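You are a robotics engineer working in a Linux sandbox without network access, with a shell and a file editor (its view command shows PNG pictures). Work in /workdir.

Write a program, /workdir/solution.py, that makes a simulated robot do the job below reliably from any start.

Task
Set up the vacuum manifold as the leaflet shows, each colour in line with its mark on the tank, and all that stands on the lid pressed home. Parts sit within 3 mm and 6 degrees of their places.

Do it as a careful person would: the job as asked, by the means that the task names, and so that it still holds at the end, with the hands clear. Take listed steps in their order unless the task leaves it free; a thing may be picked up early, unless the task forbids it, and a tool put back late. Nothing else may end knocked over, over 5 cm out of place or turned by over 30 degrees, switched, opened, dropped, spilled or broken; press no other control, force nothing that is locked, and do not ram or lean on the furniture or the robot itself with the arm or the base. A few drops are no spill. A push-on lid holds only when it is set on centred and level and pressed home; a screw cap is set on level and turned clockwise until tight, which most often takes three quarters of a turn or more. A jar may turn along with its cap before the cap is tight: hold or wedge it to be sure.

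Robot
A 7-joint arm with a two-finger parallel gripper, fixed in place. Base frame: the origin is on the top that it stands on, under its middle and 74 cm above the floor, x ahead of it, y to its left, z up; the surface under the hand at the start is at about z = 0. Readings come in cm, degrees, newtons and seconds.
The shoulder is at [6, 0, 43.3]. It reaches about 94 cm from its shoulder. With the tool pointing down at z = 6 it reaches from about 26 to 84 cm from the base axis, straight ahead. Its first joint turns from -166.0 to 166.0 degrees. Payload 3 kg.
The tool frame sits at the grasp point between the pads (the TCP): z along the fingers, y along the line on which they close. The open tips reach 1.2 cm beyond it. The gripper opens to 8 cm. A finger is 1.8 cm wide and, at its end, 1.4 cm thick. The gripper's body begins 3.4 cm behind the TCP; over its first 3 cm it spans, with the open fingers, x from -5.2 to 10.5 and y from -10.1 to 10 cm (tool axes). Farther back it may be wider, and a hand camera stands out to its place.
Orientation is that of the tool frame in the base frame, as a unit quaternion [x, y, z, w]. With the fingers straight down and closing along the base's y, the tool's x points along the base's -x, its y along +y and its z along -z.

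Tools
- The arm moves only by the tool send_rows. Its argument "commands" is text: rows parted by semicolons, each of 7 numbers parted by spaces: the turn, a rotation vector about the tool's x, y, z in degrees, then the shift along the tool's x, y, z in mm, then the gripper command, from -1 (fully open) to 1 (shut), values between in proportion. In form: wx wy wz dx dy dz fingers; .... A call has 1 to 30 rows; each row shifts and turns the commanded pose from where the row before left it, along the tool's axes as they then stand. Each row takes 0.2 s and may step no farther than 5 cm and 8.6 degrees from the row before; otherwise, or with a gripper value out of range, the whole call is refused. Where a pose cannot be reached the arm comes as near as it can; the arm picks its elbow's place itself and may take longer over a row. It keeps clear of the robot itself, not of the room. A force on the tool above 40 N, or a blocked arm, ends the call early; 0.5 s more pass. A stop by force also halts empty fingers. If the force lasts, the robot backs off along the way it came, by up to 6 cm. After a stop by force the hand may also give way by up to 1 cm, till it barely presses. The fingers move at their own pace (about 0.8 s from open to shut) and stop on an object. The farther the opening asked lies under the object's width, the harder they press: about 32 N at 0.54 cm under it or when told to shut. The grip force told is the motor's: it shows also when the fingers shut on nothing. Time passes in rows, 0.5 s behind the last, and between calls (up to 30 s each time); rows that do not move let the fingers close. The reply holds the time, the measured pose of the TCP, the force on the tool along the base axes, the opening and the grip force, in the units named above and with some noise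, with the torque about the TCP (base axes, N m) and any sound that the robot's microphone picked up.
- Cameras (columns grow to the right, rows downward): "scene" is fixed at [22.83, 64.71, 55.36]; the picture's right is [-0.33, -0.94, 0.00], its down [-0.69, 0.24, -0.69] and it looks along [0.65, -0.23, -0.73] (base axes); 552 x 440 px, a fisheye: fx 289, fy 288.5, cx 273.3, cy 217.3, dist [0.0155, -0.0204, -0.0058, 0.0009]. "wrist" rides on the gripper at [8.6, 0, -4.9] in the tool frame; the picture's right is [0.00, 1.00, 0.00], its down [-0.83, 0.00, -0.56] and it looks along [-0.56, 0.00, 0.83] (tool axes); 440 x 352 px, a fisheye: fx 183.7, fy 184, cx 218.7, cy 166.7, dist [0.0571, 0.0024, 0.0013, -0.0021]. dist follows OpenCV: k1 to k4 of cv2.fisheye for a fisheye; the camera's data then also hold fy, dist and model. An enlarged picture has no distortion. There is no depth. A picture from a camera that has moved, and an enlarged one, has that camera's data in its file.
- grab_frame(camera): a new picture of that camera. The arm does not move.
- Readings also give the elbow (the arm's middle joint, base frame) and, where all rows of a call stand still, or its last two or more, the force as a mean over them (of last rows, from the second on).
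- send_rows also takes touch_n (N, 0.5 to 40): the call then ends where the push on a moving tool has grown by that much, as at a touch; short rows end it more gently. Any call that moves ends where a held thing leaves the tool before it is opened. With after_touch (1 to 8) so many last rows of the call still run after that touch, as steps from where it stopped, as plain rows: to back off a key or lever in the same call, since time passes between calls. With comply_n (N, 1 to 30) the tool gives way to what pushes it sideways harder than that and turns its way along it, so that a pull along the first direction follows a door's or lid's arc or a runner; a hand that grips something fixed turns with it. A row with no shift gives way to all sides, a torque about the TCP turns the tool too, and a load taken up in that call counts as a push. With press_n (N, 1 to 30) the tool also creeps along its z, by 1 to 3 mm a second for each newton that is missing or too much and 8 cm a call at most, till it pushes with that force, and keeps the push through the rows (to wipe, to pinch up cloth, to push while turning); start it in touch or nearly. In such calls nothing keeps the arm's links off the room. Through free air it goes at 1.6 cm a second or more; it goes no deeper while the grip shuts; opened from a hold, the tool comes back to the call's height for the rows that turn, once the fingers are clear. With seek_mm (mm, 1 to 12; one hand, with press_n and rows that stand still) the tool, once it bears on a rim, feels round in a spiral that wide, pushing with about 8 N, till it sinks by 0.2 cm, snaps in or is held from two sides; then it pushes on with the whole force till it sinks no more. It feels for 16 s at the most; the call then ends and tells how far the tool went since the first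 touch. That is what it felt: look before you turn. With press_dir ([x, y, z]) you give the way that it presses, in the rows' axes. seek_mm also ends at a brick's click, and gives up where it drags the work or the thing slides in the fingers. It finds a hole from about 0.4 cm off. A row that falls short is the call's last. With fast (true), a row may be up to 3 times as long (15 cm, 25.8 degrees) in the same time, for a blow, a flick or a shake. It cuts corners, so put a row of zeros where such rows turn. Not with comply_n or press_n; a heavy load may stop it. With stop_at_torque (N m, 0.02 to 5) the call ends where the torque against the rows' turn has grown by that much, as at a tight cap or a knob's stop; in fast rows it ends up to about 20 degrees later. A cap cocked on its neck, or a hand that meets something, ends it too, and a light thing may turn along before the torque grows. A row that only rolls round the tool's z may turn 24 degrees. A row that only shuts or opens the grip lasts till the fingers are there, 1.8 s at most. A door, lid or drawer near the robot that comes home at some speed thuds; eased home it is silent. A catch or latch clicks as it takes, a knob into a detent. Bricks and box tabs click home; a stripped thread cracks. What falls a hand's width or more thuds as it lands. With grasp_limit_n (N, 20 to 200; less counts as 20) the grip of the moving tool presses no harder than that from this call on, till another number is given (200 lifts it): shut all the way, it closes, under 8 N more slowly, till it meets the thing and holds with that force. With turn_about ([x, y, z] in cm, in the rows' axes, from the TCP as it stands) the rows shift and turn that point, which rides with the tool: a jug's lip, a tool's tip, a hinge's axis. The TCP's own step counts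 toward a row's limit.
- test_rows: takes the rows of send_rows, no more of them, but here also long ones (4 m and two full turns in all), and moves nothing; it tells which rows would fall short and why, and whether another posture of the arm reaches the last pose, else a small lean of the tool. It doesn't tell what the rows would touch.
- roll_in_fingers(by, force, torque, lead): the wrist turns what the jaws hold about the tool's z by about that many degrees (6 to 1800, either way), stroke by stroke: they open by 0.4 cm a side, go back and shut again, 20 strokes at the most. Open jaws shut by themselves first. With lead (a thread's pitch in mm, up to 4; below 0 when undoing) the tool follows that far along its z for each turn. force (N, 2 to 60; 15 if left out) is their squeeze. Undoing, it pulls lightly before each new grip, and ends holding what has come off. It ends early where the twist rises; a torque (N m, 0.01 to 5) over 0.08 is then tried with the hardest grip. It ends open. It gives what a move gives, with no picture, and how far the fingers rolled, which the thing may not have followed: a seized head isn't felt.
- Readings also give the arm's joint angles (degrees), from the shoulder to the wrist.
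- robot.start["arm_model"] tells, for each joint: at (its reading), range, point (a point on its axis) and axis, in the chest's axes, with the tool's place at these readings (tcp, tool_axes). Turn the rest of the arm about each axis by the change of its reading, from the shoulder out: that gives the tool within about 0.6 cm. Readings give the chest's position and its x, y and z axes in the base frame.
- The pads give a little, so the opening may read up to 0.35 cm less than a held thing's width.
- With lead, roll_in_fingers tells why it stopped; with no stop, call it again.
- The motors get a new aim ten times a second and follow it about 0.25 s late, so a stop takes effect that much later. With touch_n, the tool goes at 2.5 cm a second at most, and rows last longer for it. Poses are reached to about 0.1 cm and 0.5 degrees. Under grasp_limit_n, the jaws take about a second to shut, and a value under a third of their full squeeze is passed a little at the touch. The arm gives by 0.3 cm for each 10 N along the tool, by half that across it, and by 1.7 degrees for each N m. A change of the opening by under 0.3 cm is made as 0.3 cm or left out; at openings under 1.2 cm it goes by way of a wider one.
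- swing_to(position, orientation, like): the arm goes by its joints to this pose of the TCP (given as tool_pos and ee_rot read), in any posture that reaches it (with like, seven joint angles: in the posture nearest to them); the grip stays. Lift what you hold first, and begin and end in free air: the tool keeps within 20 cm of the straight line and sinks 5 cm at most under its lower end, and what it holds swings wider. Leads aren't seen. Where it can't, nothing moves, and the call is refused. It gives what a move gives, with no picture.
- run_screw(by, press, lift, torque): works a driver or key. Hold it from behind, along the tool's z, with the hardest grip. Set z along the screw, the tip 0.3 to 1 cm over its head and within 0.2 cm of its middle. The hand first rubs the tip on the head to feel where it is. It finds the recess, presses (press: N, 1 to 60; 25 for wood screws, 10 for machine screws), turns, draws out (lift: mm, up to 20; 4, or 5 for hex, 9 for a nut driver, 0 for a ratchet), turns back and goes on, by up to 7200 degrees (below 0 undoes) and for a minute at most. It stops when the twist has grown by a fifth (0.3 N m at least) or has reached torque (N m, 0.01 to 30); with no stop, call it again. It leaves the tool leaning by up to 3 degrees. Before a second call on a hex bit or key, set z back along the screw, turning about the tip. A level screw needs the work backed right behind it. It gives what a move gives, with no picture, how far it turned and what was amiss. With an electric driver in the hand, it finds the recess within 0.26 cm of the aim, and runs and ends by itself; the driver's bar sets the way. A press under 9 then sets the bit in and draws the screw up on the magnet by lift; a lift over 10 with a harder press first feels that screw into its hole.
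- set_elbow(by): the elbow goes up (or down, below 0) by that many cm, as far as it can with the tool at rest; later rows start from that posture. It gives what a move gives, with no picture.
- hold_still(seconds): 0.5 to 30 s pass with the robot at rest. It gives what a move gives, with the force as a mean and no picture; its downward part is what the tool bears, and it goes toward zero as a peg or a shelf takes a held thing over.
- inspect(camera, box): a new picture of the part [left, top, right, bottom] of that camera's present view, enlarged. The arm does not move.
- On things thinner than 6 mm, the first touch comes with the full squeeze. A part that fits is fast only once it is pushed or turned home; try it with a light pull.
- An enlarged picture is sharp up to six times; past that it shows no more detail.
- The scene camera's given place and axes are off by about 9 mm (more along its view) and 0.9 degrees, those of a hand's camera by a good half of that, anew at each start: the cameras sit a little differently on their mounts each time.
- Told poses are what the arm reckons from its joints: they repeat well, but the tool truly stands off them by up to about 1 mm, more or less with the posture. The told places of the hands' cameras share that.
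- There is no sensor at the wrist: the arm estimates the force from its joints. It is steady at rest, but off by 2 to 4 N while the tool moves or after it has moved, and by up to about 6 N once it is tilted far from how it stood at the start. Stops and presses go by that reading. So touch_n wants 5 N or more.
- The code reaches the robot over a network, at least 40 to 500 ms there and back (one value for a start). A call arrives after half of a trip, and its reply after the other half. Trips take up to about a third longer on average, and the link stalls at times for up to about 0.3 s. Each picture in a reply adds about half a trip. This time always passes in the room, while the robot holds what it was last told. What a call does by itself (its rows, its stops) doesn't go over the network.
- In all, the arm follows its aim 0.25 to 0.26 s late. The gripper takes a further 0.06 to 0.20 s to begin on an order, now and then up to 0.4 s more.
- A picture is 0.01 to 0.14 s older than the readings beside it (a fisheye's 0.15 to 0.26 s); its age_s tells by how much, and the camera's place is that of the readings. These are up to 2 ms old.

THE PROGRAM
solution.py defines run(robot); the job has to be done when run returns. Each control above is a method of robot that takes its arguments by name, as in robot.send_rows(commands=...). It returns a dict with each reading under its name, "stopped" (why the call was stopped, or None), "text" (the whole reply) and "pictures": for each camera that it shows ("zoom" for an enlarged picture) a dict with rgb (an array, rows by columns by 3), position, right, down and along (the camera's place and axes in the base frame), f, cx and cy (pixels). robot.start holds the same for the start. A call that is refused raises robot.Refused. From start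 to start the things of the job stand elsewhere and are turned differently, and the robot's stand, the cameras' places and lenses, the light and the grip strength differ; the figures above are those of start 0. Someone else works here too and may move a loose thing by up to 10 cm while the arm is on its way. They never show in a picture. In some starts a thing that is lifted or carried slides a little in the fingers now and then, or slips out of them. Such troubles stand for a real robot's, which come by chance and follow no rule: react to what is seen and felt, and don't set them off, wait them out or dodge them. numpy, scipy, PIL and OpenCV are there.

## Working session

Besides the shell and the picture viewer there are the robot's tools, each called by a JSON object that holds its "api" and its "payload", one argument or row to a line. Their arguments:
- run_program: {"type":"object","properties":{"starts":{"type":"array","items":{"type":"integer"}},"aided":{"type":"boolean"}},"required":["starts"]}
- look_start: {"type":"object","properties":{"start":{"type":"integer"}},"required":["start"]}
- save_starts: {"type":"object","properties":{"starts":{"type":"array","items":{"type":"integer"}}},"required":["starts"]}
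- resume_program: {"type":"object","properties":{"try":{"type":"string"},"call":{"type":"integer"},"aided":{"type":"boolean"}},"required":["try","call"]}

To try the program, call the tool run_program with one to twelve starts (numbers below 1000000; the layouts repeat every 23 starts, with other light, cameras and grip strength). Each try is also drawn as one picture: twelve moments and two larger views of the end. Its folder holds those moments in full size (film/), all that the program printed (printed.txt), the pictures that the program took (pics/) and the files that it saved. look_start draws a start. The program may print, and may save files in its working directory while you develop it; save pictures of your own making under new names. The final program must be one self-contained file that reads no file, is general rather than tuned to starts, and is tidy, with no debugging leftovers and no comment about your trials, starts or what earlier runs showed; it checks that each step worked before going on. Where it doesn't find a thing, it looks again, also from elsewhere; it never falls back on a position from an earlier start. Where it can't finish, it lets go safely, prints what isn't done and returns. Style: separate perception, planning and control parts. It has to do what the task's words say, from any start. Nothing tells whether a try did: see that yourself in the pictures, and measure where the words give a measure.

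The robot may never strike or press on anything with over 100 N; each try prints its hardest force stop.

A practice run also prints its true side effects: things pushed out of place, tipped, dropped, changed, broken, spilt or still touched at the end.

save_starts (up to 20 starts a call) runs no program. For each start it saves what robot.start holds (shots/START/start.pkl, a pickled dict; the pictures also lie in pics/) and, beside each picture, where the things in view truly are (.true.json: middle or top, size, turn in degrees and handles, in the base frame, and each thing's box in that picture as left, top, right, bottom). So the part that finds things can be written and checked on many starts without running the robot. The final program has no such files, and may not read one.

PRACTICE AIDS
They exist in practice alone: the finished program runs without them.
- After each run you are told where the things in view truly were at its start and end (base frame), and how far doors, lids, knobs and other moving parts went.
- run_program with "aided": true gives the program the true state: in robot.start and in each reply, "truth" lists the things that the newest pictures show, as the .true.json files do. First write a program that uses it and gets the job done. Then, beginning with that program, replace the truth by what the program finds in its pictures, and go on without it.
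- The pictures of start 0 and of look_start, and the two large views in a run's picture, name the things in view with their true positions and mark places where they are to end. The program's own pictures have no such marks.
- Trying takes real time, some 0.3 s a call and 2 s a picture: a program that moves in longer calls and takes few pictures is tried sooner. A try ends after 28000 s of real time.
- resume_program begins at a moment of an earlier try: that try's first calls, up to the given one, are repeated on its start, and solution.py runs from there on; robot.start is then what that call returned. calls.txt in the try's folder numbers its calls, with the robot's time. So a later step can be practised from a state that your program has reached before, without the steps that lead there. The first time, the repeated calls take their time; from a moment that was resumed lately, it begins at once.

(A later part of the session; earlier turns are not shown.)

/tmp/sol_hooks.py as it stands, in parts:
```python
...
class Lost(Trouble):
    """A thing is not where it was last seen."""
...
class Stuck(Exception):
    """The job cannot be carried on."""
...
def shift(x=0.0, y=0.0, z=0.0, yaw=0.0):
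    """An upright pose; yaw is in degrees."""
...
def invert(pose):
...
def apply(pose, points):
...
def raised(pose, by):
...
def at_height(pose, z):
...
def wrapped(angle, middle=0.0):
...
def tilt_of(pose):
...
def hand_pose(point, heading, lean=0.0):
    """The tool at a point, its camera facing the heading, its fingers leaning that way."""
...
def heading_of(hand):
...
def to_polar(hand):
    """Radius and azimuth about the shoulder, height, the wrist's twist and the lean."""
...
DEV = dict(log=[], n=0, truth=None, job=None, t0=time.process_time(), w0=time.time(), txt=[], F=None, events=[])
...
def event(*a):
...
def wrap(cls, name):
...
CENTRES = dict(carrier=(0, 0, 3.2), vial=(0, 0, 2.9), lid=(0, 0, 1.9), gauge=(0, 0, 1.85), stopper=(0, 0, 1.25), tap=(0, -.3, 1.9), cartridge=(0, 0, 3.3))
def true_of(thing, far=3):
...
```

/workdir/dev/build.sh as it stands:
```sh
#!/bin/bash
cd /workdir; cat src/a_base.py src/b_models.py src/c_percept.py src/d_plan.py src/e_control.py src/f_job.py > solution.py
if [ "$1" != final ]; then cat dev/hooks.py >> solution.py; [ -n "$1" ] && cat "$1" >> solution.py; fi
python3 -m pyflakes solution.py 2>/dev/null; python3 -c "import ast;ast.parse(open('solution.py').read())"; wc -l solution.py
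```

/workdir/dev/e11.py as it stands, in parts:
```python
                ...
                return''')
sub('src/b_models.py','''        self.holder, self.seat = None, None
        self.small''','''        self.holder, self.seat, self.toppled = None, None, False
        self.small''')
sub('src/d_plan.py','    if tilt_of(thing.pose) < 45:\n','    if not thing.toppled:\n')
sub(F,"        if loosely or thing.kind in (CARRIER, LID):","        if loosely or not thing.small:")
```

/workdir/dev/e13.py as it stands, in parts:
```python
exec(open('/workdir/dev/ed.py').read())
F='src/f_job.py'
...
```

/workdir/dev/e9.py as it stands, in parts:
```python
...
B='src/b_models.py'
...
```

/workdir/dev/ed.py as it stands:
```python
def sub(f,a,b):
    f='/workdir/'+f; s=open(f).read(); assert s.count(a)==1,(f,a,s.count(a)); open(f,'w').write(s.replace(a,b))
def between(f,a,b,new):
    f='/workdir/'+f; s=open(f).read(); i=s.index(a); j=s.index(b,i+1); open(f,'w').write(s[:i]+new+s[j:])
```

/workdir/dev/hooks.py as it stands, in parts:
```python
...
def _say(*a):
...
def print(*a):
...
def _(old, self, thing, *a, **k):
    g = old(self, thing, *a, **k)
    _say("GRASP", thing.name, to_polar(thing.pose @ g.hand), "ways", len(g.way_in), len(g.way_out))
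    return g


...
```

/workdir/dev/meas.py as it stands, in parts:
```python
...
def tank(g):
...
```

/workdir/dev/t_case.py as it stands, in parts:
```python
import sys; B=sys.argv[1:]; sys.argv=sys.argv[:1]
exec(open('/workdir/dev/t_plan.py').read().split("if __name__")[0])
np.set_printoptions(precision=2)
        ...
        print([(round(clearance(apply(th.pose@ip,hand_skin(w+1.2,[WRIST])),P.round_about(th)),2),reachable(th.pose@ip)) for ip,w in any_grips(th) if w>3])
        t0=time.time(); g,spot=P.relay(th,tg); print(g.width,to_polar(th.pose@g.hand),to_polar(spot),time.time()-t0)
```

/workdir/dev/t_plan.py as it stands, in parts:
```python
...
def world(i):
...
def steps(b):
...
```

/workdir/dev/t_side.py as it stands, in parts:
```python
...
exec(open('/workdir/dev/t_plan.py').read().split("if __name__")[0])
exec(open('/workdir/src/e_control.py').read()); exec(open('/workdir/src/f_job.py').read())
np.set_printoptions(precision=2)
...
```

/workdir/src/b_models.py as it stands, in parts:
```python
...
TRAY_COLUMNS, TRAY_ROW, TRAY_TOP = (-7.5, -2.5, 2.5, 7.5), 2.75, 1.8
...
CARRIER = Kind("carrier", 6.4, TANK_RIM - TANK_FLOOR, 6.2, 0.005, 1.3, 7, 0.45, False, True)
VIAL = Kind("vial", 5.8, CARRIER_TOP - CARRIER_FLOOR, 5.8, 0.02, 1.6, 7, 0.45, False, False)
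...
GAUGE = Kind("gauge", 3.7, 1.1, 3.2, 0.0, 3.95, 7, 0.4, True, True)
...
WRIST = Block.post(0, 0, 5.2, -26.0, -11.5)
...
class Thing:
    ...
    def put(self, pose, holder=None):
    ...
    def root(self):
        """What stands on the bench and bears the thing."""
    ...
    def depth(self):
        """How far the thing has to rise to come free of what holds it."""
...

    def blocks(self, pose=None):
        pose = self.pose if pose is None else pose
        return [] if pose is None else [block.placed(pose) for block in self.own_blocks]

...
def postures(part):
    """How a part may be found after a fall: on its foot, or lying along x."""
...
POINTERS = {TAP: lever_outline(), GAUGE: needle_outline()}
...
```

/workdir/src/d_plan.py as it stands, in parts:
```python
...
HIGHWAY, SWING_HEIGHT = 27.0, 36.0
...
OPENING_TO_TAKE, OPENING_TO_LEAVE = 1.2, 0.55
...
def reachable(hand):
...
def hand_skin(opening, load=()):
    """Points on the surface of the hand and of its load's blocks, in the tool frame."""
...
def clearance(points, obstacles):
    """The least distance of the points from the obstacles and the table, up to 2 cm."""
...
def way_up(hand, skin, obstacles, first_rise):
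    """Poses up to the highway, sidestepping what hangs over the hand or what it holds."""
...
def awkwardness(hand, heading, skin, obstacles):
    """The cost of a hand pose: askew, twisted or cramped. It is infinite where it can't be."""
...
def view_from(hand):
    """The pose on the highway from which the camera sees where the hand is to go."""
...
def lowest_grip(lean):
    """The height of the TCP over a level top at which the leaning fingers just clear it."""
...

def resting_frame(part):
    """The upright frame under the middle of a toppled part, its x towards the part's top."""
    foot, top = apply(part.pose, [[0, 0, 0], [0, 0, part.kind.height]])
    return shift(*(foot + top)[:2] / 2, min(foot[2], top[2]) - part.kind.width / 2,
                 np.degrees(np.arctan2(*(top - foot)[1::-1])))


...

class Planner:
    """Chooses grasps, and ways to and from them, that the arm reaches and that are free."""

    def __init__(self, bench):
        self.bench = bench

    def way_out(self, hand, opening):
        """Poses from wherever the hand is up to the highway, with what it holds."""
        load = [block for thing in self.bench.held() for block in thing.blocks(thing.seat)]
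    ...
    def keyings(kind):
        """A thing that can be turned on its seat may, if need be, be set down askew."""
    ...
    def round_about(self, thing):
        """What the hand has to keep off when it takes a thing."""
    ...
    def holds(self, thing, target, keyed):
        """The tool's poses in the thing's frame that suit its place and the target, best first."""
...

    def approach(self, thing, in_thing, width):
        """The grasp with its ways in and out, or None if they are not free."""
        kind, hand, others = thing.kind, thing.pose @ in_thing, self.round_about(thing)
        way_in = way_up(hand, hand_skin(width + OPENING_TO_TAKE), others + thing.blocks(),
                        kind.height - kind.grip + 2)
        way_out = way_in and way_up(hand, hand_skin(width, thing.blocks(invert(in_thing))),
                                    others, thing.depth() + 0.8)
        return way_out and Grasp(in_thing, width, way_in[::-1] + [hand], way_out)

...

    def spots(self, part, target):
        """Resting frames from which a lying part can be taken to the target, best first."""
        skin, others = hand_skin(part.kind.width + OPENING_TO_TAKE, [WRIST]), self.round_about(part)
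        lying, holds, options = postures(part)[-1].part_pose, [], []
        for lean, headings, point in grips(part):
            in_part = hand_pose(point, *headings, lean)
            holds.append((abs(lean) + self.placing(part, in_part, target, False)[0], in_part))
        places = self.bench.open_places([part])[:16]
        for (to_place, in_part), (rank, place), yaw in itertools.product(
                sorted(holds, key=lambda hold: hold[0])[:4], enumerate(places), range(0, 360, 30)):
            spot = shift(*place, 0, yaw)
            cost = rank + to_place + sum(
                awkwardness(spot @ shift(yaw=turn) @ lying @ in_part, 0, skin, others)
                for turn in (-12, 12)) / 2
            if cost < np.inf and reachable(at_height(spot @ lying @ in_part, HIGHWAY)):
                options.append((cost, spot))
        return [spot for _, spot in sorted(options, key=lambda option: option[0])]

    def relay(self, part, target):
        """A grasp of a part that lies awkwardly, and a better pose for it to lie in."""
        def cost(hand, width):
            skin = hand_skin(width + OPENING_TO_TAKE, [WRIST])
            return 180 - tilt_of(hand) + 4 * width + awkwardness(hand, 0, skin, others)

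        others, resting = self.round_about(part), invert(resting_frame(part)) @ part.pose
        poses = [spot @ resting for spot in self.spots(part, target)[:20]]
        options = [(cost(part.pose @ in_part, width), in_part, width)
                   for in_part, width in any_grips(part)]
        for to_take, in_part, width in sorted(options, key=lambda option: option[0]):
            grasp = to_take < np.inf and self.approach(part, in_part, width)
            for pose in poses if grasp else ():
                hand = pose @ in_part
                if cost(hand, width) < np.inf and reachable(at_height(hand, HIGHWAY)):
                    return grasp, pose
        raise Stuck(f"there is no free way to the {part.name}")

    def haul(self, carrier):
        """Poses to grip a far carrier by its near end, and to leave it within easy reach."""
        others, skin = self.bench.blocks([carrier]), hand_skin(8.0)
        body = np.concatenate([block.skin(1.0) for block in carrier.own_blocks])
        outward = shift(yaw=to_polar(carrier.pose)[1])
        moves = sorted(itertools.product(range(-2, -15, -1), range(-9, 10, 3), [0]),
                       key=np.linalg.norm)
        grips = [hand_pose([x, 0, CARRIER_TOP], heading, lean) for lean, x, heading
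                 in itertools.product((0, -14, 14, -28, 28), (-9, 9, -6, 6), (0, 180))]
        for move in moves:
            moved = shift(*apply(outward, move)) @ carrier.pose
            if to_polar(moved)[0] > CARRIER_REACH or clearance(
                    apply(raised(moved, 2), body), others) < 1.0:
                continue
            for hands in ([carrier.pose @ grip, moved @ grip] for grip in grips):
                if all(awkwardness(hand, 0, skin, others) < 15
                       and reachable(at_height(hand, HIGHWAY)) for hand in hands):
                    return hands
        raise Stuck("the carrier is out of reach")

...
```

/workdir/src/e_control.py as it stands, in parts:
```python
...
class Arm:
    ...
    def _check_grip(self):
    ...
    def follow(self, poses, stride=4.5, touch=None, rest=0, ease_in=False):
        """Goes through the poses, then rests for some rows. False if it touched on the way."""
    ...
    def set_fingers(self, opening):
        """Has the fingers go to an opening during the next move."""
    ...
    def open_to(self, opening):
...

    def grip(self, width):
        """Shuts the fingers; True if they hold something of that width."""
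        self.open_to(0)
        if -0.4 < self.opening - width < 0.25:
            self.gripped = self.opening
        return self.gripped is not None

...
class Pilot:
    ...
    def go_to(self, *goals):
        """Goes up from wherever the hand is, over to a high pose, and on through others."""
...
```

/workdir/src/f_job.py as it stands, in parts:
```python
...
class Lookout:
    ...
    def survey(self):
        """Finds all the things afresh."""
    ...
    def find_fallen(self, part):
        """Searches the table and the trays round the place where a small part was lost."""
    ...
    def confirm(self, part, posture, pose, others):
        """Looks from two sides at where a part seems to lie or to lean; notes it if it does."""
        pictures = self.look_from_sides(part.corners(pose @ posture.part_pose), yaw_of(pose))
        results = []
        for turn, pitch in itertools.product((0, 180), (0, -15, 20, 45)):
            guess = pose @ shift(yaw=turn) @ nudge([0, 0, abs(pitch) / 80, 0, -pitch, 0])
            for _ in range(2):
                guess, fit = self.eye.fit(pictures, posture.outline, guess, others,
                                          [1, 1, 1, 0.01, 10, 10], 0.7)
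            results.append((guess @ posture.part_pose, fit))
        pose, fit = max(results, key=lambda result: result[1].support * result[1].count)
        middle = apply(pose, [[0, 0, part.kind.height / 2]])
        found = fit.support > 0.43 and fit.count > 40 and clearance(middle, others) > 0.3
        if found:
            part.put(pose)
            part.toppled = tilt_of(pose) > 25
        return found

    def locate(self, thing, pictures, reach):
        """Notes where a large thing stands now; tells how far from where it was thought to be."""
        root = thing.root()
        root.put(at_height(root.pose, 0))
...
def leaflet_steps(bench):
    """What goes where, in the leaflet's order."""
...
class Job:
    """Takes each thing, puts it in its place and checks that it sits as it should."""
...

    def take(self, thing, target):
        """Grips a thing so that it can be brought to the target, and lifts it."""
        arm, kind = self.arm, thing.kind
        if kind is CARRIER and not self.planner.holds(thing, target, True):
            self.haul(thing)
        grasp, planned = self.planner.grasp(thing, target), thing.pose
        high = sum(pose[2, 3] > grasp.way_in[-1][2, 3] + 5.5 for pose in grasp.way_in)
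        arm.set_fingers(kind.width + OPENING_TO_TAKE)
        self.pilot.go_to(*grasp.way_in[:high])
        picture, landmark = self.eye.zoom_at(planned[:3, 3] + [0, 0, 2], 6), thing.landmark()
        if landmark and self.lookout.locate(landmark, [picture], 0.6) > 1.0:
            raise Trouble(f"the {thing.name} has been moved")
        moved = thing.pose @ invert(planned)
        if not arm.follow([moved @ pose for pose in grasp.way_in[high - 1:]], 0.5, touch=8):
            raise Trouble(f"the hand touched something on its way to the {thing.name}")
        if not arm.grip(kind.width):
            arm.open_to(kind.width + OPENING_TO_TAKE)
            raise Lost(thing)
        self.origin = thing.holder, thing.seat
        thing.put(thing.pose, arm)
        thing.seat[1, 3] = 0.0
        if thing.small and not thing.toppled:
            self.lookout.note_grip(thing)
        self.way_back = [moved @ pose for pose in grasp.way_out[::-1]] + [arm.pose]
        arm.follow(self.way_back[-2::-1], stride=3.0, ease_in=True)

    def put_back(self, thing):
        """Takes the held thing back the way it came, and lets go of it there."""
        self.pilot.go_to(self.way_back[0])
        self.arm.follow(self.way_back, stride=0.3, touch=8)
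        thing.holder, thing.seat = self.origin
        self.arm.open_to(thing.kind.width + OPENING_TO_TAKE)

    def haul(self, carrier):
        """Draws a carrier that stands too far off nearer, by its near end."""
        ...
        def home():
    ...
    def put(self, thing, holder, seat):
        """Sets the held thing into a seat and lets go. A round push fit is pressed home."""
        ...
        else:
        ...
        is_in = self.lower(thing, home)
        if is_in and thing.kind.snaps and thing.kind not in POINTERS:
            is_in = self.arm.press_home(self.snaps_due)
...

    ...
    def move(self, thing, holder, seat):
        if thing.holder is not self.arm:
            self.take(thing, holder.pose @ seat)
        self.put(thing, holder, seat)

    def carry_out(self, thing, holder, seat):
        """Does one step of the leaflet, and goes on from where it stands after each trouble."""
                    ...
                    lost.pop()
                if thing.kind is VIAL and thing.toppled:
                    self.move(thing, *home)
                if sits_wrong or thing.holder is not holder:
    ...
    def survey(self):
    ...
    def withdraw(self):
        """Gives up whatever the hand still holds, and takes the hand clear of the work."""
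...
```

View /workdir/v/a.png

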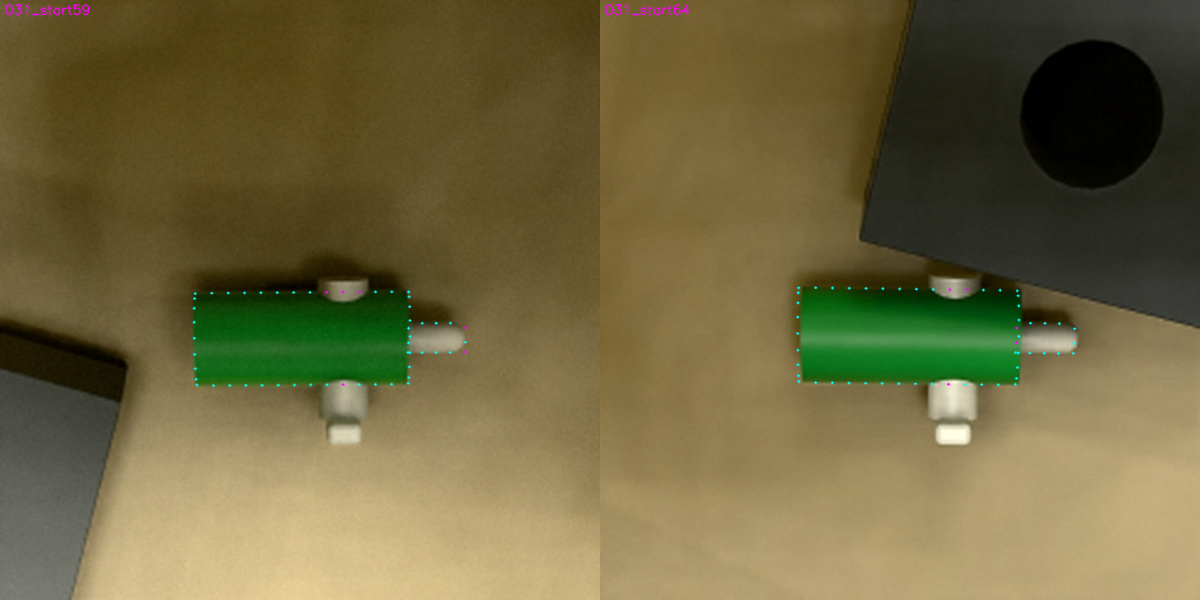

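```bash
cd /workdir; cat > /tmp/e.py <<'EOF'
exec(open('/workdir/dev/ed.py').read())
between('src/d_plan.py','def resting_frame(part):','class Planner:','''def loose_grips(part):
    """Grips from above, at any angle, that do for moving a toppled part aside.

    Each has its cost, the hand in the part's resting frame, an opening that clears the part
    whichever side its lever is on, and the hand once the pads have turned the part.
    """
    kind, resting = part.kind, invert(part.resting_frame()) @ part.pose
    body = np.concatenate([block.skin(0.3) for turn in (0, 180)
                           for block in part.blocks(resting @ shift(yaw=turn))])
    for along, heading, lean in itertools.product((kind.height / 2, kind.height - 0.55),
                                                  range(0, 360, 15), range(-30, 31, 15)):
        point = apply(resting, [0, 0, along]) + [0, 0, lowest_grip(lean) - kind.width / 2]
        hand, askew = hand_pose(point, heading, lean), wrapped(2 * heading) / 2
        x, y, _ = np.abs(apply(invert(hand), body)).T
        opening = 2 * y[x < 1.15].max() + 0.8
        if opening < 8:
            cost = abs(lean) + 5 * opening + abs(wrapped(4 * heading)) / 8
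            yield cost, hand, opening, hand_pose(point, heading - askew * (abs(askew) < 50), lean)


# hand: the tool's pose in the thing's frame; opening: on the way in; way_in: from the
# highway down to the grasp; way_out: from the grasp up to the highway.
Grasp = namedtuple("Grasp", "hand opening way_in way_out")


''')
sub('src/b_models.py','''    def blocks(self, pose=None):
        pose = self.pose''','''    def resting_frame(self):
        """The upright frame under the middle of a toppled part, its x towards the part's top."""
        foot, top = apply(self.pose, [[0, 0, 0], [0, 0, self.kind.height]])
        x, y, _ = top - foot
        return shift(*(foot + top)[:2] / 2, min(foot[2], top[2]) - self.kind.width / 2,
                     np.degrees(np.arctan2(y, x)))

    def blocks(self, pose=None):
        pose = self.pose''')
between('src/d_plan.py','    def approach(self','    def spots(self','''    def approach(self, thing, in_thing, opening):
        """The grasp with its ways in and out, or None if they are not free."""
        kind, hand, others = thing.kind, thing.pose @ in_thing, self.round_about(thing)
        way_in = way_up(hand, hand_skin(opening), others + thing.blocks(),
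                        kind.height - kind.grip + 2)
        way_out = way_in and way_up(hand, hand_skin(kind.width, thing.blocks(invert(in_thing))),
                                    others, thing.depth() + 0.8)
        return way_out and Grasp(in_thing, opening, way_in[::-1] + [hand], way_out)

    def grasp(self, thing, target):
        """The most upright grasp that takes the thing from its place to the target, or None."""
        for keyed in self.keyings(thing.kind):
            for in_thing in self.holds(thing, target, keyed)[:40]:
                if grasp := self.approach(thing, in_thing, thing.kind.width + OPENING_TO_TAKE):
                    return grasp
        return None

''')
between('src/d_plan.py','    def relay(self','    def haul(self','''    def relay(self, part, target):
        """A grasp of a part that lies awkwardly, and the hand's pose to lay it down better."""
        others, frame, options = self.round_about(part), part.resting_frame(), []
        for cost, hand, opening, settled in loose_grips(part):
            skin = hand_skin(opening, [WRIST])
            cost += awkwardness(frame @ hand, 0, skin, others)
            if cost < np.inf:
                options.append((cost, invert(part.pose) @ frame @ hand, opening, skin, settled))
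        spots = self.spots(part, target)[:30]
        for _, in_part, opening, skin, settled in sorted(options, key=lambda option: option[0]):
            grasp = self.approach(part, in_part, opening)
            for end in (spot @ settled for spot in spots if grasp):
                if awkwardness(end, 0, skin, others) < np.inf and reachable(view_from(end)):
                    return grasp, end
        raise Stuck(f"there is no free way to the {part.name}")

''')
sub('src/f_job.py','''            part.toppled = tilt_of(pose) > 25
''','''            part.toppled = tilt_of(pose) > 25
            base = (part.resting_frame() if part.toppled else pose)[2, 3]
            for top in (0, TRAY_TOP):
                if abs(base - top) < 0.45:
                    part.put(raised(pose, top - base))
''')
between('src/f_job.py','    def take(self, thing, target):','        high = sum(','''    def choose_grasp(self, thing, target):
        """A grasp that brings a thing to the target; if there is none, the thing is moved."""
        for _ in range(4):
            if grasp := self.planner.grasp(thing, target):
                return grasp
            if thing.kind is CARRIER:
                self.haul(thing)
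            elif thing.toppled:
                self.lay_out(thing, target)
            else:
                break
        raise Stuck(f"there is no free way to the {thing.name}")

    def take(self, thing, grasp):
        """Grips a thing and lifts it."""
        arm, kind, planned = self.arm, thing.kind, thing.pose
''')
sub('src/f_job.py','''        arm.set_fingers(kind.width + OPENING_TO_TAKE)
        self.pilot.go_to(*grasp''','''        arm.set_fingers(grasp.opening)
        self.pilot.go_to(*grasp''')
sub('src/f_job.py','''        if not arm.grip(kind.width):
            arm.open_to(kind.width + OPENING_TO_TAKE)
            raise Lost(thing)
''','''        if not arm.grip(kind.width, grasp.opening - OPENING_TO_TAKE):
            arm.open_to(grasp.opening)
            raise Lost(thing)
''')
sub('src/f_job.py','''        self.arm.open_to(thing.kind.width + OPENING_TO_TAKE)

''','''        self.arm.open_to(self.arm.opening + OPENING_TO_TAKE)

    def lay_out(self, part, target):
        """Moves a part that lies awkwardly to an open place, and looks how it lies there."""
        arm, (grasp, end) = self.arm, self.planner.relay(part, target)
        self.take(part, grasp)
        self.pilot.go_to(view_from(end), raised(end, 2))
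        arm.follow([end], stride=0.3, touch=7, rest=2)
        part.put(part.pose)
        arm.open_to(arm.opening + OPENING_TO_LEAVE)
        arm.follow([raised(arm.aim, 7)], stride=1.5, ease_in=True)
        self.lookout.find_fallen(part)

''')
sub('src/f_job.py','self.take(thing, holder.pose @ seat)','self.take(thing, self.choose_grasp(thing, holder.pose @ seat))')
sub('src/e_control.py','''    def grip(self, width):
        """Shuts the fingers; True if they hold something of that width."""
        self.open_to(0)
        if -0.4 < self.opening - width < 0.25:
            self.gripped = self.opening
''','''    def grip(self, width, widest=0.0):
        """Shuts the fingers; True if they hold something of that width, or up to the widest."""
        self.open_to(0)
        if width - 0.4 < self.opening < max(width, widest) + 0.25:
            self.gripped = min(self.opening, width)
''')
sub('dev/hooks.py','''    _say("GRASP", thing.name''','''    if g: _say("GRASP", thing.name''')
EOF
python3 /tmp/e.py
cat > dev/t_lie.py <<'EOF'
import sys; B=sys.argv[1:]; sys.argv=sys.argv[:1]
exec(open('/workdir/dev/t_plan.py').read().split("if __name__")[0])
import collections
rng=np.random.default_rng(int(B[1])); S=collections.defaultdict(collections.Counter); TT=[]
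for i in eval(B[0]):
    b=world(i); P=Planner(b)
    for th,h,seat in steps(b):
        tg=h.pose@seat
        if th.small and th.kind is not GAUGE and rng.random()<float(B[2]):
            o=th.pose; trays=[t for t in b.things if t.name=='tray']; t0=time.time()
            for _ in range(200):
                xy=o[:2,3]+rng.normal(size=2)*3+(tg-o)[:2,3]*rng.uniform(0,.6)*(rng.random()<.5)
                on=any(abs(l[0])<9.5 and abs(l[1])<4.7 for l in [apply(invert(t.pose),[*xy,0]) for t in trays])
                th.put(shift(*xy,TRAY_TOP*on,rng.uniform(0,360))@postures(th)[-1].part_pose); 
                axis=apply(th.pose,[[0,0,z] for z in np.linspace(0.2,th.kind.height-.3,8)])
                if clearance(axis,b.blocks([th]))>th.kind.width/2-0.02 and abs(apply(invert(b.tank.pose),[*xy,0])[1])>5: break
            th.toppled=True; k=th.kind; target=o if k is VIAL else tg; first=th.pose; info=''
            g=P.grasp(th,target); res='direct'
            if not g:
                try:
                    g,end=P.relay(th,target); F=th.resting_frame(); hand=invert(F)@th.pose@g.hand
                    settled=[s for c,hd,op,s in loose_grips(th) if np.allclose(hd,hand,atol=1e-6)][0]
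                    info='phi %.0f lean %.0f op %.1f'%(wrapped(2*heading_of(hand))/2,to_polar(th.pose@g.hand)[4],g.opening)
                    th.put(end@invert(settled)@postures(th)[-1].part_pose)
                    g=P.grasp(th,target); res='relay' if g else 'relay-bad'
                except Stuck: res='nospot' if not P.spots(th,target) else 'nopick'; g=None
            if g: info+=' final lean %.0f at r %.0f'%(180-tilt_of(g.hand),to_polar(th.pose)[0])
            S[k.name][res]+=1
            if len(B)>3: print(i,th.name,res,'r %.0f'%to_polar(first)[0],'on' if on else 'off',apply(invert(b.tank.pose)@first,[0,0,k.height/2]),info,'%.0fs'%(time.time()-t0),flush=True)
            th.toppled=False
        th.put(tg,h)
for k,v in S.items(): print(k,dict(v))
EOF
sed -i 's/print(len(b.open_places.*//; /any_grips/d; s/print(g.width,/print(g.opening,/' dev/t_case.py; export OMP_NUM_THREADS=1 OPENBLAS_NUM_THREADS=1; python3 dev/t_case.py | grep -v "^\[(-100"; (python3 dev/t_lie.py "range(0,8)" 1 .25 v > /tmp/l1.txt &  python3 dev/t_lie.py "range(8,16)" 2 .25 v > /tmp/l2.txt; wait); cat /tmp/l1.txt /tmp/l2.txt
```

```text
031_start59 [[41.1  33.16  0.88]
 [43.56 36.06  0.87]] [{'name': 'green tap', 'centre': [42.1, 34.9, 0.7], 'size': [1.6, 2.2, 3.8], 'yaw': -40.0, 'tilt': 90, 'foot_top_z': [-0.3, 1.7]}] [49.54 24.64  0.  ]
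in tank [[ -0.06 -11.99   0.88]
 [ -3.84 -12.3    0.87]]
4.7905756122634395 [50.18 43.61  1.65 98.89  0.  ] [48.84 47.49  1.4  32.49  0.  ] 4.134348154067993
031_start64 [[ 53.25 -33.6    0.84]
 [ 49.77 -32.08   0.93]] [{'name': 'green tap', 'centre': [51.4, -33.1, 0.7], 'size': [1.6, 2.2, 3.8], 'yaw': 67.0, 'tilt': 90, 'foot_top_z': [-0.3, 1.7]}] [ 40.57 -38.1    0.  ]
in tank [[ -4.7  -12.61   0.84]
 [ -1.29 -10.92   0.93]]
4.794995924880658 [ 56.12 -35.81   1.65  92.85   0.  ] [ 77.16 -42.37   1.45  62.63   0.  ] 4.041675806045532
0 green vial direct r 59 on [-15. -17.   3.]  final lean 75 at r 59 1s
0 red tap direct r 67 on [-23. -13.   2.]  final lean 75 at r 67 1s
0 blue cartridge direct r 38 off [  4. -15.   1.]  final lean 50 at r 38 1s
1 green tap nospot r 70 on [-20. -18.   2.]  13s
1 yellow cartridge nopick r 41 on [ 11. -11.   3.]  8s
1 blue cartridge relay r 47 on [  8. -13.   3.] phi 90 lean -15 op 7.5 final lean 50 at r 25 10s
2 green tap direct r 70 on [-22. -20.   2.]  final lean 55 at r 70 2s
3 blue vial relay r 63 on [-16. -11.   3.] phi 0 lean 0 op 2.4 final lean 50 at r 79 6s
3 green cartridge direct r 26 on [ 20. -28.   3.]  final lean 50 at r 26 2s
4 green vial direct r 60 off [ -9. -12.   1.]  final lean 60 at r 60 1s
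4 red tap direct r 73 on [-25. -16.   2.]  final lean 75 at r 73 1s
4 red cartridge nospot r 24 on [ 23. -14.   3.]  11s
5 blue vial relay r 83 on [-29. -16.   3.] phi -90 lean 30 op 6.6 final lean 50 at r 50 7s
5 blue tap direct r 80 on [-24. -17.   2.]  final lean 50 at r 80 3s
5 red cartridge relay r 25 on [ 26. -10.   3.] phi -30 lean 0 op 3.8 final lean 50 at r 57 8s
5 yellow cartridge direct r 37 on [ 18. -12.   3.]  final lean 75 at r 37 0s
6 stopper relay r 36 on [ 16. -23.   2.] phi 0 lean 0 op 2.0 final lean 60 at r 32 9s
6 red tap direct r 62 on [-13. -15.   2.]  final lean 80 at r 62 1s
6 green tap relay r 62 on [-13. -14.   2.] phi 0 lean 0 op 3.9 final lean 50 at r 33 10s
6 red cartridge relay r 31 off [25. -6.  1.] phi 90 lean 15 op 7.5 final lean 50 at r 30 16s
6 yellow cartridge relay r 37 off [ 11. -11.   1.] phi 60 lean 0 op 7.6 final lean 50 at r 27 15s
6 green cartridge relay r 34 off [17. -6.  1.] phi 0 lean -30 op 2.4 final lean 50 at r 27 12s
6 blue cartridge direct r 40 on [ 14. -18.   3.]  final lean 90 at r 40 1s
7 stopper relay r 36 off [16. -6.  1.] phi -30 lean 0 op 3.0 final lean 50 at r 77 6s
7 red tap relay r 67 on [-13. -25.   2.] phi 0 lean 0 op 3.9 final lean 60 at r 78 5s
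7 blue cartridge direct r 37 on [ 18. -11.   3.]  final lean 95 at r 37 1s
vial {'direct': 2, 'relay': 2}
tap {'direct': 5, 'nospot': 1, 'relay': 2}
cartridge {'direct': 5, 'nopick': 1, 'relay': 5, 'nospot': 1}
stopper {'relay': 2}
8 blue vial direct r 73 on [-20. -19.   3.]  final lean 60 at r 73 1s
8 stopper direct r 44 off [  6. -16.   1.]  final lean 60 at r 44 1s
8 stopper nopick r 35 on [ 16. -10.   2.]  7s
8 green cartridge direct r 31 off [22. -5.  1.]  final lean 65 at r 31 1s
9 stopper relay r 40 off [  9. -24.   1.] phi 15 lean 0 op 2.6 final lean 50 at r 74 6s
9 green tap relay r 76 off [-31. -19.   1.] phi 0 lean 15 op 3.8 final lean 50 at r 73 6s
9 red cartridge relay r 30 off [ 13. -10.   1.] phi -60 lean 0 op 7.6 final lean 50 at r 75 6s
9 green cartridge nopick r 42 off [ 3. -9.  1.]  13s
10 stopper relay r 44 off [ 14. -24.   1.] phi -90 lean 0 op 3.1 final lean 60 at r 79 4s
11 yellow vial relay r 64 off [-13.  -9.   1.] phi 75 lean 0 op 6.8 final lean 50 at r 80 5s
11 blue vial relay r 55 off [ -7. -10.   1.] phi 0 lean 0 op 2.4 final lean 50 at r 80 5s
11 red tap direct r 70 on [-20. -16.   2.]  final lean 65 at r 70 1s
11 green tap nospot r 68 on [-20. -16.   2.]  14s
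11 blue tap direct r 65 on [-15. -20.   2.]  final lean 50 at r 65 3s
12 stopper relay r 42 off [  9. -12.   1.] phi 75 lean 0 op 3.3 final lean 60 at r 79 4s
12 red tap relay r 54 off [ -2. -13.   1.] phi -15 lean 0 op 4.0 final lean 60 at r 78 4s
12 yellow tap nospot r 54 on [  1. -22.   2.]  10s
13 red vial relay r 62 on [-13. -14.   3.] phi 0 lean 0 op 2.4 final lean 60 at r 77 6s
13 stopper relay r 36 off [ 15. -22.   1.] phi -90 lean 0 op 3.3 final lean 55 at r 66 7s
13 yellow tap relay r 60 on [-12. -21.   2.] phi 0 lean 0 op 3.9 final lean 50 at r 32 6s
13 blue tap direct r 54 off [-6. -9.  1.]  final lean 55 at r 54 0s
13 yellow cartridge direct r 33 on [ 14. -15.   3.]  final lean 50 at r 33 2s
14 green vial direct r 60 off [-12.  -9.   1.]  final lean 70 at r 60 1s
14 stopper nopick r 41 off [11. -8.  1.]  10s
14 red tap direct r 80 on [-28. -16.   2.]  final lean 50 at r 80 1s
14 yellow tap direct r 70 on [-17. -16.   2.]  final lean 50 at r 70 0s
15 blue tap relay r 54 off [ -1. -10.   1.] phi 30 lean 0 op 3.9 final lean 60 at r 35 8s
15 red cartridge relay r 30 on [ 23. -12.   3.] phi -30 lean 0 op 3.8 final lean 50 at r 35 8s
15 blue cartridge direct r 41 on [ 12. -16.   3.]  final lean 60 at r 41 2s
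vial {'direct': 2, 'relay': 3}
stopper {'direct': 1, 'nopick': 2, 'relay': 4}
cartridge {'direct': 3, 'relay': 2, 'nopick': 1}
tap {'relay': 4, 'direct': 5, 'nospot': 2}
```

```bash
cd /workdir; cat > /tmp/e.py <<'EOF'
exec(open('/workdir/dev/ed.py').read())
sub('src/f_job.py','''                if thing.kind is VIAL and thing.toppled:
''','''                if thing.toppled and self.via_home(thing, holder.pose @ seat, home):
''')
sub('src/f_job.py','''    def carry_out(self''','''    def via_home(self, thing, target, home):
        return not self.planner.spots(thing, target)

    def carry_out(self''')
sub('src/f_job.py','''        if is_in and thing.kind.snaps and thing.kind not in POINTERS:''','''        if is_in and thing.kind.snaps and thing.kind not in POINTERS and holder.kind:''')
EOF
python3 /tmp/e.py
cat > dev/x_lie.py <<'EOF'


_rng = np.random.default_rng(int(time.time() * 1000) % 100000)
SLIP = dict(armed=None, mode=None)
P_SLIP = dict(carrier=0, lid=0, vial=.3, gauge=0, stopper=.6, tap=.8, cartridge=.7)

@wrap(Job, "put")
def _(old, self, thing, holder, seat):
    if not SLIP["armed"]: 
        if thing.toppled: event("  PUT toppled", thing.name, "into", holder.name, "lean %.0f" % (180 - tilt_of(thing.seat)))
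        return old(self, thing, holder, seat)
    SLIP["armed"] = None; arm = self.arm
    o = (self.origin[0].pose @ self.origin[1])[:3, 3]; t = (holder.pose @ seat)[:3, 3]
    for _ in range(300):
        p = o + np.r_[_rng.normal(size=2) * 2.0, 0] + (t - o) * _rng.uniform(0, .6) * (_rng.random() < .6)
        hand = shift(*(p - arm.aim[:3, 3])[:2]) @ at_height(arm.aim, thing.kind.grip + _rng.uniform(7, 12))
        if abs(apply(invert(self.bench.tank.pose), p)[1]) > 8 and reachable(hand) and clearance(apply(hand, hand_skin(3, thing.blocks(thing.seat))), self.bench.blocks()) > 1: break
    self.pilot.go_to(at_height(hand, HIGHWAY), hand)
    g = arm.gripped; arm.open_to(thing.kind.width + 0.6); arm.follow([raised(arm.aim, 4)], rest=5); arm.open_to(0); arm.gripped = g
    event("SLIP", thing.name, "at", hand[:3, 3]); arm._check_grip()

@wrap(Job, "via_home")
def _(old, self, thing, target, home):
    return old(self, thing, target, home) or (SLIP["mode"] == "home" and bool(self.planner.spots(thing, home[0].pose @ home[1])))

@wrap(Planner, "relay")
def _(old, self, part, target):
    g, end = old(self, part, target); hand = invert(part.resting_frame()) @ part.pose @ g.hand
    event("  RELAY", part.name, "phi %.0f lean %.0f op %.1f" % (wrapped(2 * heading_of(hand)) / 2, to_polar(part.pose @ g.hand)[4], g.opening), "to", end[:2, 3])
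    return g, end

def where(thing):
    T = DEV["truth"]; T = T["things"] if isinstance(T, dict) else T
    return [(t["centre"], t["tilt"], t["yaw"]) for t in T if thing.name in t["name"]]

@wrap(Lookout, "find_fallen")
def _(old, self, thing):
    n = DEV["n"]; before = apply(thing.pose, CENTRES[thing.kind.name])
    old(self, thing); t = true_of(thing); c = apply(thing.pose, CENTRES[thing.kind.name])
    event("  FOUND", thing.name, c, "went", (c - before)[:2], "tilt %.0f" % tilt_of(thing.pose), "calls", DEV["n"] - n, "err", t and (np.array(t["centre"]) - c, t["tilt"]))

def _slip_run(self):
    self.lookout.survey()
    for thing, holder, seat in leaflet_steps(self.bench):
        if holder.kind and holder.root() is not self.bench.tank: continue
        SLIP["armed"] = _rng.random() < P_SLIP[thing.kind.name]; SLIP["mode"] = "home" if _rng.random() < .5 else "direct"
        tried = SLIP["armed"]
        if thing.kind is VIAL and not tried: continue
        try:
            self.carry_out(thing, holder, seat)
            if tried: event("RECOVERED", thing.name)
        except (Stuck, Trouble, self.arm.robot.Refused) as e:
            event("GAVE UP", thing.name, e, where(thing)); SLIP["armed"] = None
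            self.arm.knocks = 0; self.snaps_due = self.arm.snaps
            try: self.withdraw()
            except (Stuck, Trouble) as e: event("withdraw", e)
            if not thing.small: break
            if thing.holder is None and thing.pose[2, 3] > 4: thing.put(None); self.bench.things.remove(thing)
    self.withdraw()
Job.run = _slip_run
EOF
dev/build.sh dev/x_lie.py
```

```text
2213 solution.py
```

{"api": "run_program", "payload": {
  "starts": [1,4,9,13,18,21],
  "aided": true
}}

```text
start 1: the program ran to its end; ended at 421 s after 229 calls; force stops 2, the hardest at 40 N; side effects: none; picture: runs/032_start1/film.png
truly, at the start (base frame, cm): manifold tank middle [35.3, -40.5, 4.3], turned 132.0 degrees; vial carrier middle [57.8, -62.8, 3.2], turned 132.0 degrees; manifold lid middle [8.7, -24.1, 1.9], turned 139.0 degrees; red vial middle [54.3, -40.8, 3.3], turned 120.0 degrees; yellow vial middle [59.2, -49.5, 3.3], turned 120.0 degrees; green vial middle [51.8, -36.5, 3.3], turned 120.0 degrees; blue vial middle [56.8, -45.2, 3.3], turned 120.0 degrees; red tap middle [61.8, -42.3, 2.9], turned 120.0 degrees; red cartridge middle [32.7, -17.5, 4.3], turned 124.0 degrees; yellow tap middle [56.9, -33.6, 2.9], turned 120.0 degrees; yellow cartridge middle [38.3, -25.8, 4.3], turned 124.0 degrees; green tap middle [64.3, -46.7, 2.9], turned 120.0 degrees; green cartridge middle [35.5, -21.6, 4.3], turned 124.0 degrees; blue tap middle [59.3, -38.0, 2.9], turned 120.0 degrees; blue cartridge middle [41.1, -29.9, 4.3], turned 124.0 degrees; black stopper middle [45.7, -26.8, 2.3], turned 124.0 degrees
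truly, at the end (base frame, cm): manifold tank middle [35.3, -40.5, 4.3], turned 132.0 degrees; vial carrier middle [36.1, -41.3, 4.4], turned 133.0 degrees; manifold lid middle [36.0, -41.4, 9.9], turned 132.0 degrees; red vial middle [54.3, -40.8, 3.3], turned 120.0 degrees; yellow vial middle [59.2, -49.5, 3.3], turned 120.0 degrees; green vial middle [51.8, -36.5, 3.3], turned 120.0 degrees; blue vial middle [56.8, -45.2, 3.3], turned 120.0 degrees; red tap middle [62.0, -36.1, 1.2], turned 134.0 degrees; red cartridge middle [32.7, -17.5, 4.3], turned 124.0 degrees; yellow tap middle [56.9, -33.6, 2.9], turned 120.0 degrees; yellow cartridge middle [38.3, -25.8, 4.3], turned 124.0 degrees; green tap middle [64.3, -46.7, 2.9], turned 120.0 degrees; green cartridge middle [35.5, -21.6, 4.3], turned 124.0 degrees; blue tap middle [59.3, -38.0, 2.9], turned 120.0 degrees; blue cartridge middle [41.1, -29.9, 4.3], turned 124.0 degrees; black stopper middle [44.1, -36.0, 1.3], turned 123.0 degrees
snaps 1 events 17

start 4: the program ran to its end; ended at 208 s after 104 calls; force stops 0; side effects: none; picture: runs/032_start4/film.png
truly, at the start (base frame, cm): manifold tank middle [50.1, 25.1, 4.3], turned -130.0 degrees; vial carrier middle [70.1, 46.1, 3.2], turned -135.0 degrees; manifold lid middle [30.2, 0.6, 1.9], turned -138.0 degrees; red vial middle [51.4, 49.0, 3.3], turned -161.0 degrees; yellow vial middle [60.8, 52.3, 3.3], turned -161.0 degrees; green vial middle [46.7, 47.4, 3.3], turned -161.0 degrees; blue vial middle [56.1, 50.7, 3.3], turned -161.0 degrees; red tap middle [54.2, 56.2, 2.9], turned -161.0 degrees; red cartridge middle [23.6, 16.5, 4.3], turned -130.0 degrees; yellow tap middle [44.8, 52.9, 2.9], turned -161.0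 degrees; yellow cartridge middle [30.0, 24.2, 4.3], turned -130.0 degrees; green tap middle [58.9, 57.8, 2.9], turned -161.0 degrees; green cartridge middle [26.8, 20.3, 4.3], turned -130.0 degrees; blue tap middle [49.5, 54.5, 2.9], turned -161.0 degrees; blue cartridge middle [33.3, 28.0, 4.3], turned -130.0 degrees; black stopper middle [29.0, 31.5, 2.3], turned -130.0 degrees
truly, at the end (base frame, cm): manifold tank middle [50.1, 25.1, 4.3], turned -130.0 degrees; vial carrier middle [50.7, 25.9, 4.4], turned -129.0 degrees; manifold lid middle [30.2, 0.6, 1.9], turned -138.0 degrees; red vial middle [51.4, 49.0, 3.3], turned -161.0 degrees; yellow vial middle [60.8, 52.3, 3.3], turned -161.0 degrees; green vial middle [48.2, 38.0, 2.9], turned -160.0 degrees; blue vial middle [56.1, 50.7, 3.3], turned -161.0 degrees; red tap middle [54.2, 56.2, 2.9], turned -161.0 degrees; red cartridge middle [23.6, 16.5, 4.3], turned -130.0 degrees; yellow tap middle [44.8, 52.9, 2.9], turned -161.0 degrees; yellow cartridge middle [30.0, 24.2, 4.3], turned -130.0 degrees; green tap middle [58.9, 57.8, 2.9], turned -161.0 degrees; green cartridge middle [26.8, 20.3, 4.3], turned -130.0 degrees; blue tap middle [49.5, 54.5, 2.9], turned -161.0 degrees; blue cartridge middle [33.3, 28.0, 4.3], turned -130.0 degrees; black stopper middle [29.0, 31.5, 2.3], turned -130.0 degrees
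snaps 0 events 6

start 9: the program ran to its end; ended at 196 s after 103 calls; force stops 0; side effects: none; picture: runs/032_start9/film.png
truly, at the start (base frame, cm): manifold tank middle [51.8, -6.4, 4.3], turned -173.0 degrees; vial carrier middle [82.0, -6.2, 3.2], turned 159.0 degrees; manifold lid middle [22.7, -12.4, 1.9], turned 166.0 degrees; red vial middle [67.5, 10.2, 3.3], turned -176.0 degrees; yellow vial middle [77.4, 11.0, 3.3], turned -176.0 degrees; green vial middle [62.5, 9.9, 3.3], turned -176.0 degrees; blue vial middle [72.5, 10.6, 3.3], turned -176.0 degrees; red tap middle [72.0, 16.4, 2.9], turned -176.0 degrees; red cartridge middle [30.0, 10.0, 4.3], turned 161.0 degrees; yellow tap middle [62.1, 15.6, 2.9], turned -176.0 degrees; yellow cartridge middle [39.4, 6.7, 4.3], turned 161.0 degrees; green tap middle [77.0, 16.7, 2.9], turned -176.0 degrees; green cartridge middle [34.7, 8.4, 4.3], turned 161.0 degrees; blue tap middle [67.0, 16.0, 2.9], turned -176.0 degrees; blue cartridge middle [44.1, 5.1, 4.3], turned 161.0 degrees; black stopper middle [46.0, 10.2, 2.3], turned 161.0 degrees
truly, at the end (base frame, cm): manifold tank middle [51.8, -6.4, 4.3], turned -173.0 degrees; vial carrier middle [52.9, -6.2, 4.4], turned -173.0 degrees; manifold lid middle [22.7, -12.4, 1.9], turned 166.0 degrees; red vial middle [67.5, 10.2, 3.3], turned -176.0 degrees; yellow vial middle [69.5, 8.7, 4.7], turned -170.0 degrees; green vial middle [62.5, 9.9, 3.3], turned -176.0 degrees; blue vial middle [72.5, 10.6, 3.3], turned -176.0 degrees; red tap middle [72.0, 16.4, 2.9], turned -176.0 degrees; red cartridge middle [30.0, 10.0, 4.3], turned 161.0 degrees; yellow tap middle [62.1, 15.6, 2.9], turned -176.0 degrees;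 yellow cartridge middle [39.4, 6.7, 4.3], turned 161.0 degrees; green tap middle [77.0, 16.7, 2.9], turned -176.0 degrees; green cartridge middle [34.7, 8.4, 4.3], turned 161.0 degrees; blue tap middle [67.0, 16.0, 2.9], turned -176.0 degrees; blue cartridge middle [44.1, 5.1, 4.3], turned 161.0 degrees; black stopper middle [46.0, 10.2, 2.3], turned 161.0 degrees
snaps 0 events 5

start 13: the program ran to its end; ended at 135 s after 75 calls; force stops 0; side effects: none; picture: runs/032_start13/film.png
truly, at the start (base frame, cm): manifold tank middle [48.8, 23.9, 4.3], turned -135.0 degrees; vial carrier middle [69.8, 46.3, 3.2], turned -129.0 degrees; manifold lid middle [29.3, 3.2, 1.9], turned -137.0 degrees; red vial middle [49.0, 43.2, 3.3], turned -147.0 degrees; yellow vial middle [57.4, 48.6, 3.3], turned -147.0 degrees; green vial middle [44.8, 40.5, 3.3], turned -147.0 degrees; blue vial middle [53.2, 45.9, 3.3], turned -147.0 degrees; red tap middle [50.0, 50.8, 2.9], turned -147.0 degrees; red cartridge middle [22.5, 17.3, 4.3], turned -145.0 degrees; yellow tap middle [41.6, 45.4, 2.9], turned -147.0 degrees; yellow cartridge middle [30.7, 23.0, 4.3], turned -145.0 degrees; green tap middle [54.2, 53.5, 2.9], turned -147.0 degrees; green cartridge middle [26.6, 20.2, 4.3], turned -145.0 degrees; blue tap middle [45.8, 48.1, 2.9], turned -147.0 degrees; blue cartridge middle [34.8, 25.9, 4.3], turned -145.0 degrees; black stopper middle [31.6, 30.4, 2.3], turned -145.0 degrees
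truly, at the end (base frame, cm): manifold tank middle [48.8, 23.9, 4.3], turned -135.0 degrees; vial carrier middle [49.5, 24.6, 4.4], turned -134.0 degrees; manifold lid middle [29.3, 3.2, 1.9], turned -137.0 degrees; red vial middle [49.6, 35.9, 1.1], turned -147.0 degrees; yellow vial middle [57.4, 48.6, 3.3], turned -147.0 degrees; green vial middle [44.8, 40.5, 3.3], turned -147.0 degrees; blue vial middle [53.2, 45.9, 3.3], turned -147.0 degrees; red tap middle [50.0, 50.8, 2.9], turned -147.0 degrees; red cartridge middle [22.5, 17.3, 4.3], turned -145.0 degrees; yellow tap middle [41.6, 45.4, 2.9], turned -147.0 degrees; yellow cartridge middle [30.7, 23.0, 4.3], turned -145.0 degrees; green tap middle [54.2, 53.5, 2.9], turned -147.0 degrees; green cartridge middle [26.6, 20.2, 4.3], turned -145.0 degrees; blue tap middle [45.8, 48.1, 2.9], turned -147.0 degrees; blue cartridge middle [34.8, 25.9, 4.3], turned -145.0 degrees; black stopper middle [31.6, 30.4, 2.3], turned -145.0 degrees
snaps 0 events 6

start 18: the program ran to its end; ended at 220 s after 107 calls; force stops 0; side effects: none; picture: runs/032_start18/film.png
truly, at the start (base frame, cm): manifold tank middle [39.9, -37.3, 4.3], turned 130.0 degrees; vial carrier middle [63.2, -58.0, 3.2], turned 133.0 degrees; manifold lid middle [17.0, -21.2, 1.9], turned 133.0 degrees; red vial middle [58.5, -33.7, 3.3], turned 143.0 degrees; yellow vial middle [66.5, -39.7, 3.3], turned 143.0 degrees; green vial middle [54.5, -30.7, 3.3], turned 143.0 degrees; blue vial middle [62.5, -36.7, 3.3], turned 143.0 degrees; red tap middle [66.0, -32.1, 2.9], turned 143.0 degrees; red cartridge middle [38.8, -8.5, 4.3], turned 104.0 degrees; yellow tap middle [58.0, -26.1, 2.9], turned 143.0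 degrees; yellow cartridge middle [41.1, -18.2, 4.3], turned 104.0 degrees; green tap middle [70.0, -35.1, 2.9], turned 143.0 degrees; green cartridge middle [40.0, -13.3, 4.3], turned 104.0 degrees; blue tap middle [62.0, -29.1, 2.9], turned 143.0 degrees; blue cartridge middle [42.3, -23.1, 4.3], turned 104.0 degrees; black stopper middle [47.7, -21.8, 2.3], turned 104.0 degrees
truly, at the end (base frame, cm): manifold tank middle [39.9, -37.3, 4.3], turned 130.0 degrees; vial carrier middle [40.6, -38.1, 4.4], turned 129.0 degrees; manifold lid middle [17.0, -21.2, 1.9], turned 133.0 degrees; red vial middle [58.5, -33.7, 3.3], turned 143.0 degrees; yellow vial middle [66.5, -39.7, 3.3], turned 143.0 degrees; green vial middle [54.6, -30.7, 3.3], turned 143.0 degrees; blue vial middle [61.1, -33.9, 4.7], turned 142.0 degrees; red tap middle [66.0, -32.1, 2.9], turned 143.0 degrees; red cartridge middle [38.8, -8.5, 4.3], turned 104.0 degrees; yellow tap middle [58.0, -26.1, 2.9], turned 143.0 degrees; yellow cartridge middle [41.1, -18.2, 4.3], turned 104.0 degrees; green tap middle [70.0, -35.1, 2.9], turned 143.0 degrees; green cartridge middle [40.0, -13.3, 4.3], turned 104.0 degrees; blue tap middle [62.0, -29.1, 2.9], turned 143.0 degrees; blue cartridge middle [42.3, -23.1, 4.3], turned 104.0 degrees; black stopper middle [47.7, -21.8, 2.3], turned 104.0 degrees
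snaps 0 events 6

start 21: the program ran to its end; ended at 219 s after 118 calls; force stops 0; side effects: none; picture: runs/032_start21/film.png
truly, at the start (base frame, cm): manifold tank middle [43.8, 32.4, 4.3], turned -143.0 degrees; vial carrier middle [63.4, 51.5, 3.2], turned -142.0 degrees; manifold lid middle [26.5, 7.5, 1.9], turned -115.0 degrees; red vial middle [44.9, 56.3, 3.3], turned -161.0 degrees; yellow vial middle [54.4, 59.5, 3.3], turned -161.0 degrees; green vial middle [40.2, 54.6, 3.3], turned -161.0 degrees; blue vial middle [49.7, 57.9, 3.3], turned -161.0 degrees; red tap middle [47.8, 63.4, 2.9], turned -161.0 degrees; red cartridge middle [13.3, 28.8, 4.3], turned -157.0 degrees; yellow tap middle [38.3, 60.1, 2.9], turned -161.0 degrees; yellow cartridge middle [22.5, 32.7, 4.3], turned -157.0 degrees; green tap middle [52.5, 65.0, 2.9], turned -161.0 degrees; green cartridge middle [17.9, 30.8, 4.3], turned -157.0 degrees; blue tap middle [43.1, 61.7, 2.9], turned -161.0 degrees; blue cartridge middle [27.1, 34.7, 4.3], turned -157.0 degrees; black stopper middle [25.0, 39.7, 2.3], turned -157.0 degrees
truly, at the end (base frame, cm): manifold tank middle [43.8, 32.4, 4.3], turned -143.0 degrees; vial carrier middle [44.7, 33.1, 4.4], turned -143.0 degrees; manifold lid middle [44.5, 33.0, 9.9], turned -143.0 degrees; red vial middle [44.9, 56.3, 3.3], turned -161.0 degrees; yellow vial middle [54.4, 59.5, 3.3], turned -161.0 degrees; green vial middle [40.2, 54.6, 3.3], turned -161.0 degrees; blue vial middle [49.7, 57.9, 3.3], turned -161.0 degrees; red tap middle [47.8, 63.4, 2.9], turned -161.0 degrees; red cartridge middle [13.3, 28.8, 4.3], turned -157.0 degrees; yellow tap middle [38.3, 60.1, 2.9], turned -161.0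 degrees; yellow cartridge middle [22.5, 32.7, 4.3], turned -157.0 degrees; green tap middle [52.5, 65.0, 2.9], turned -161.0 degrees; green cartridge middle [17.9, 30.8, 4.3], turned -157.0 degrees; blue tap middle [43.1, 61.7, 2.9], turned -161.0 degrees; blue cartridge middle [27.1, 34.7, 4.3], turned -157.0 degrees; black stopper middle [27.6, 42.0, 0.7], turned -153.0 degrees
snaps 1 events 6
```

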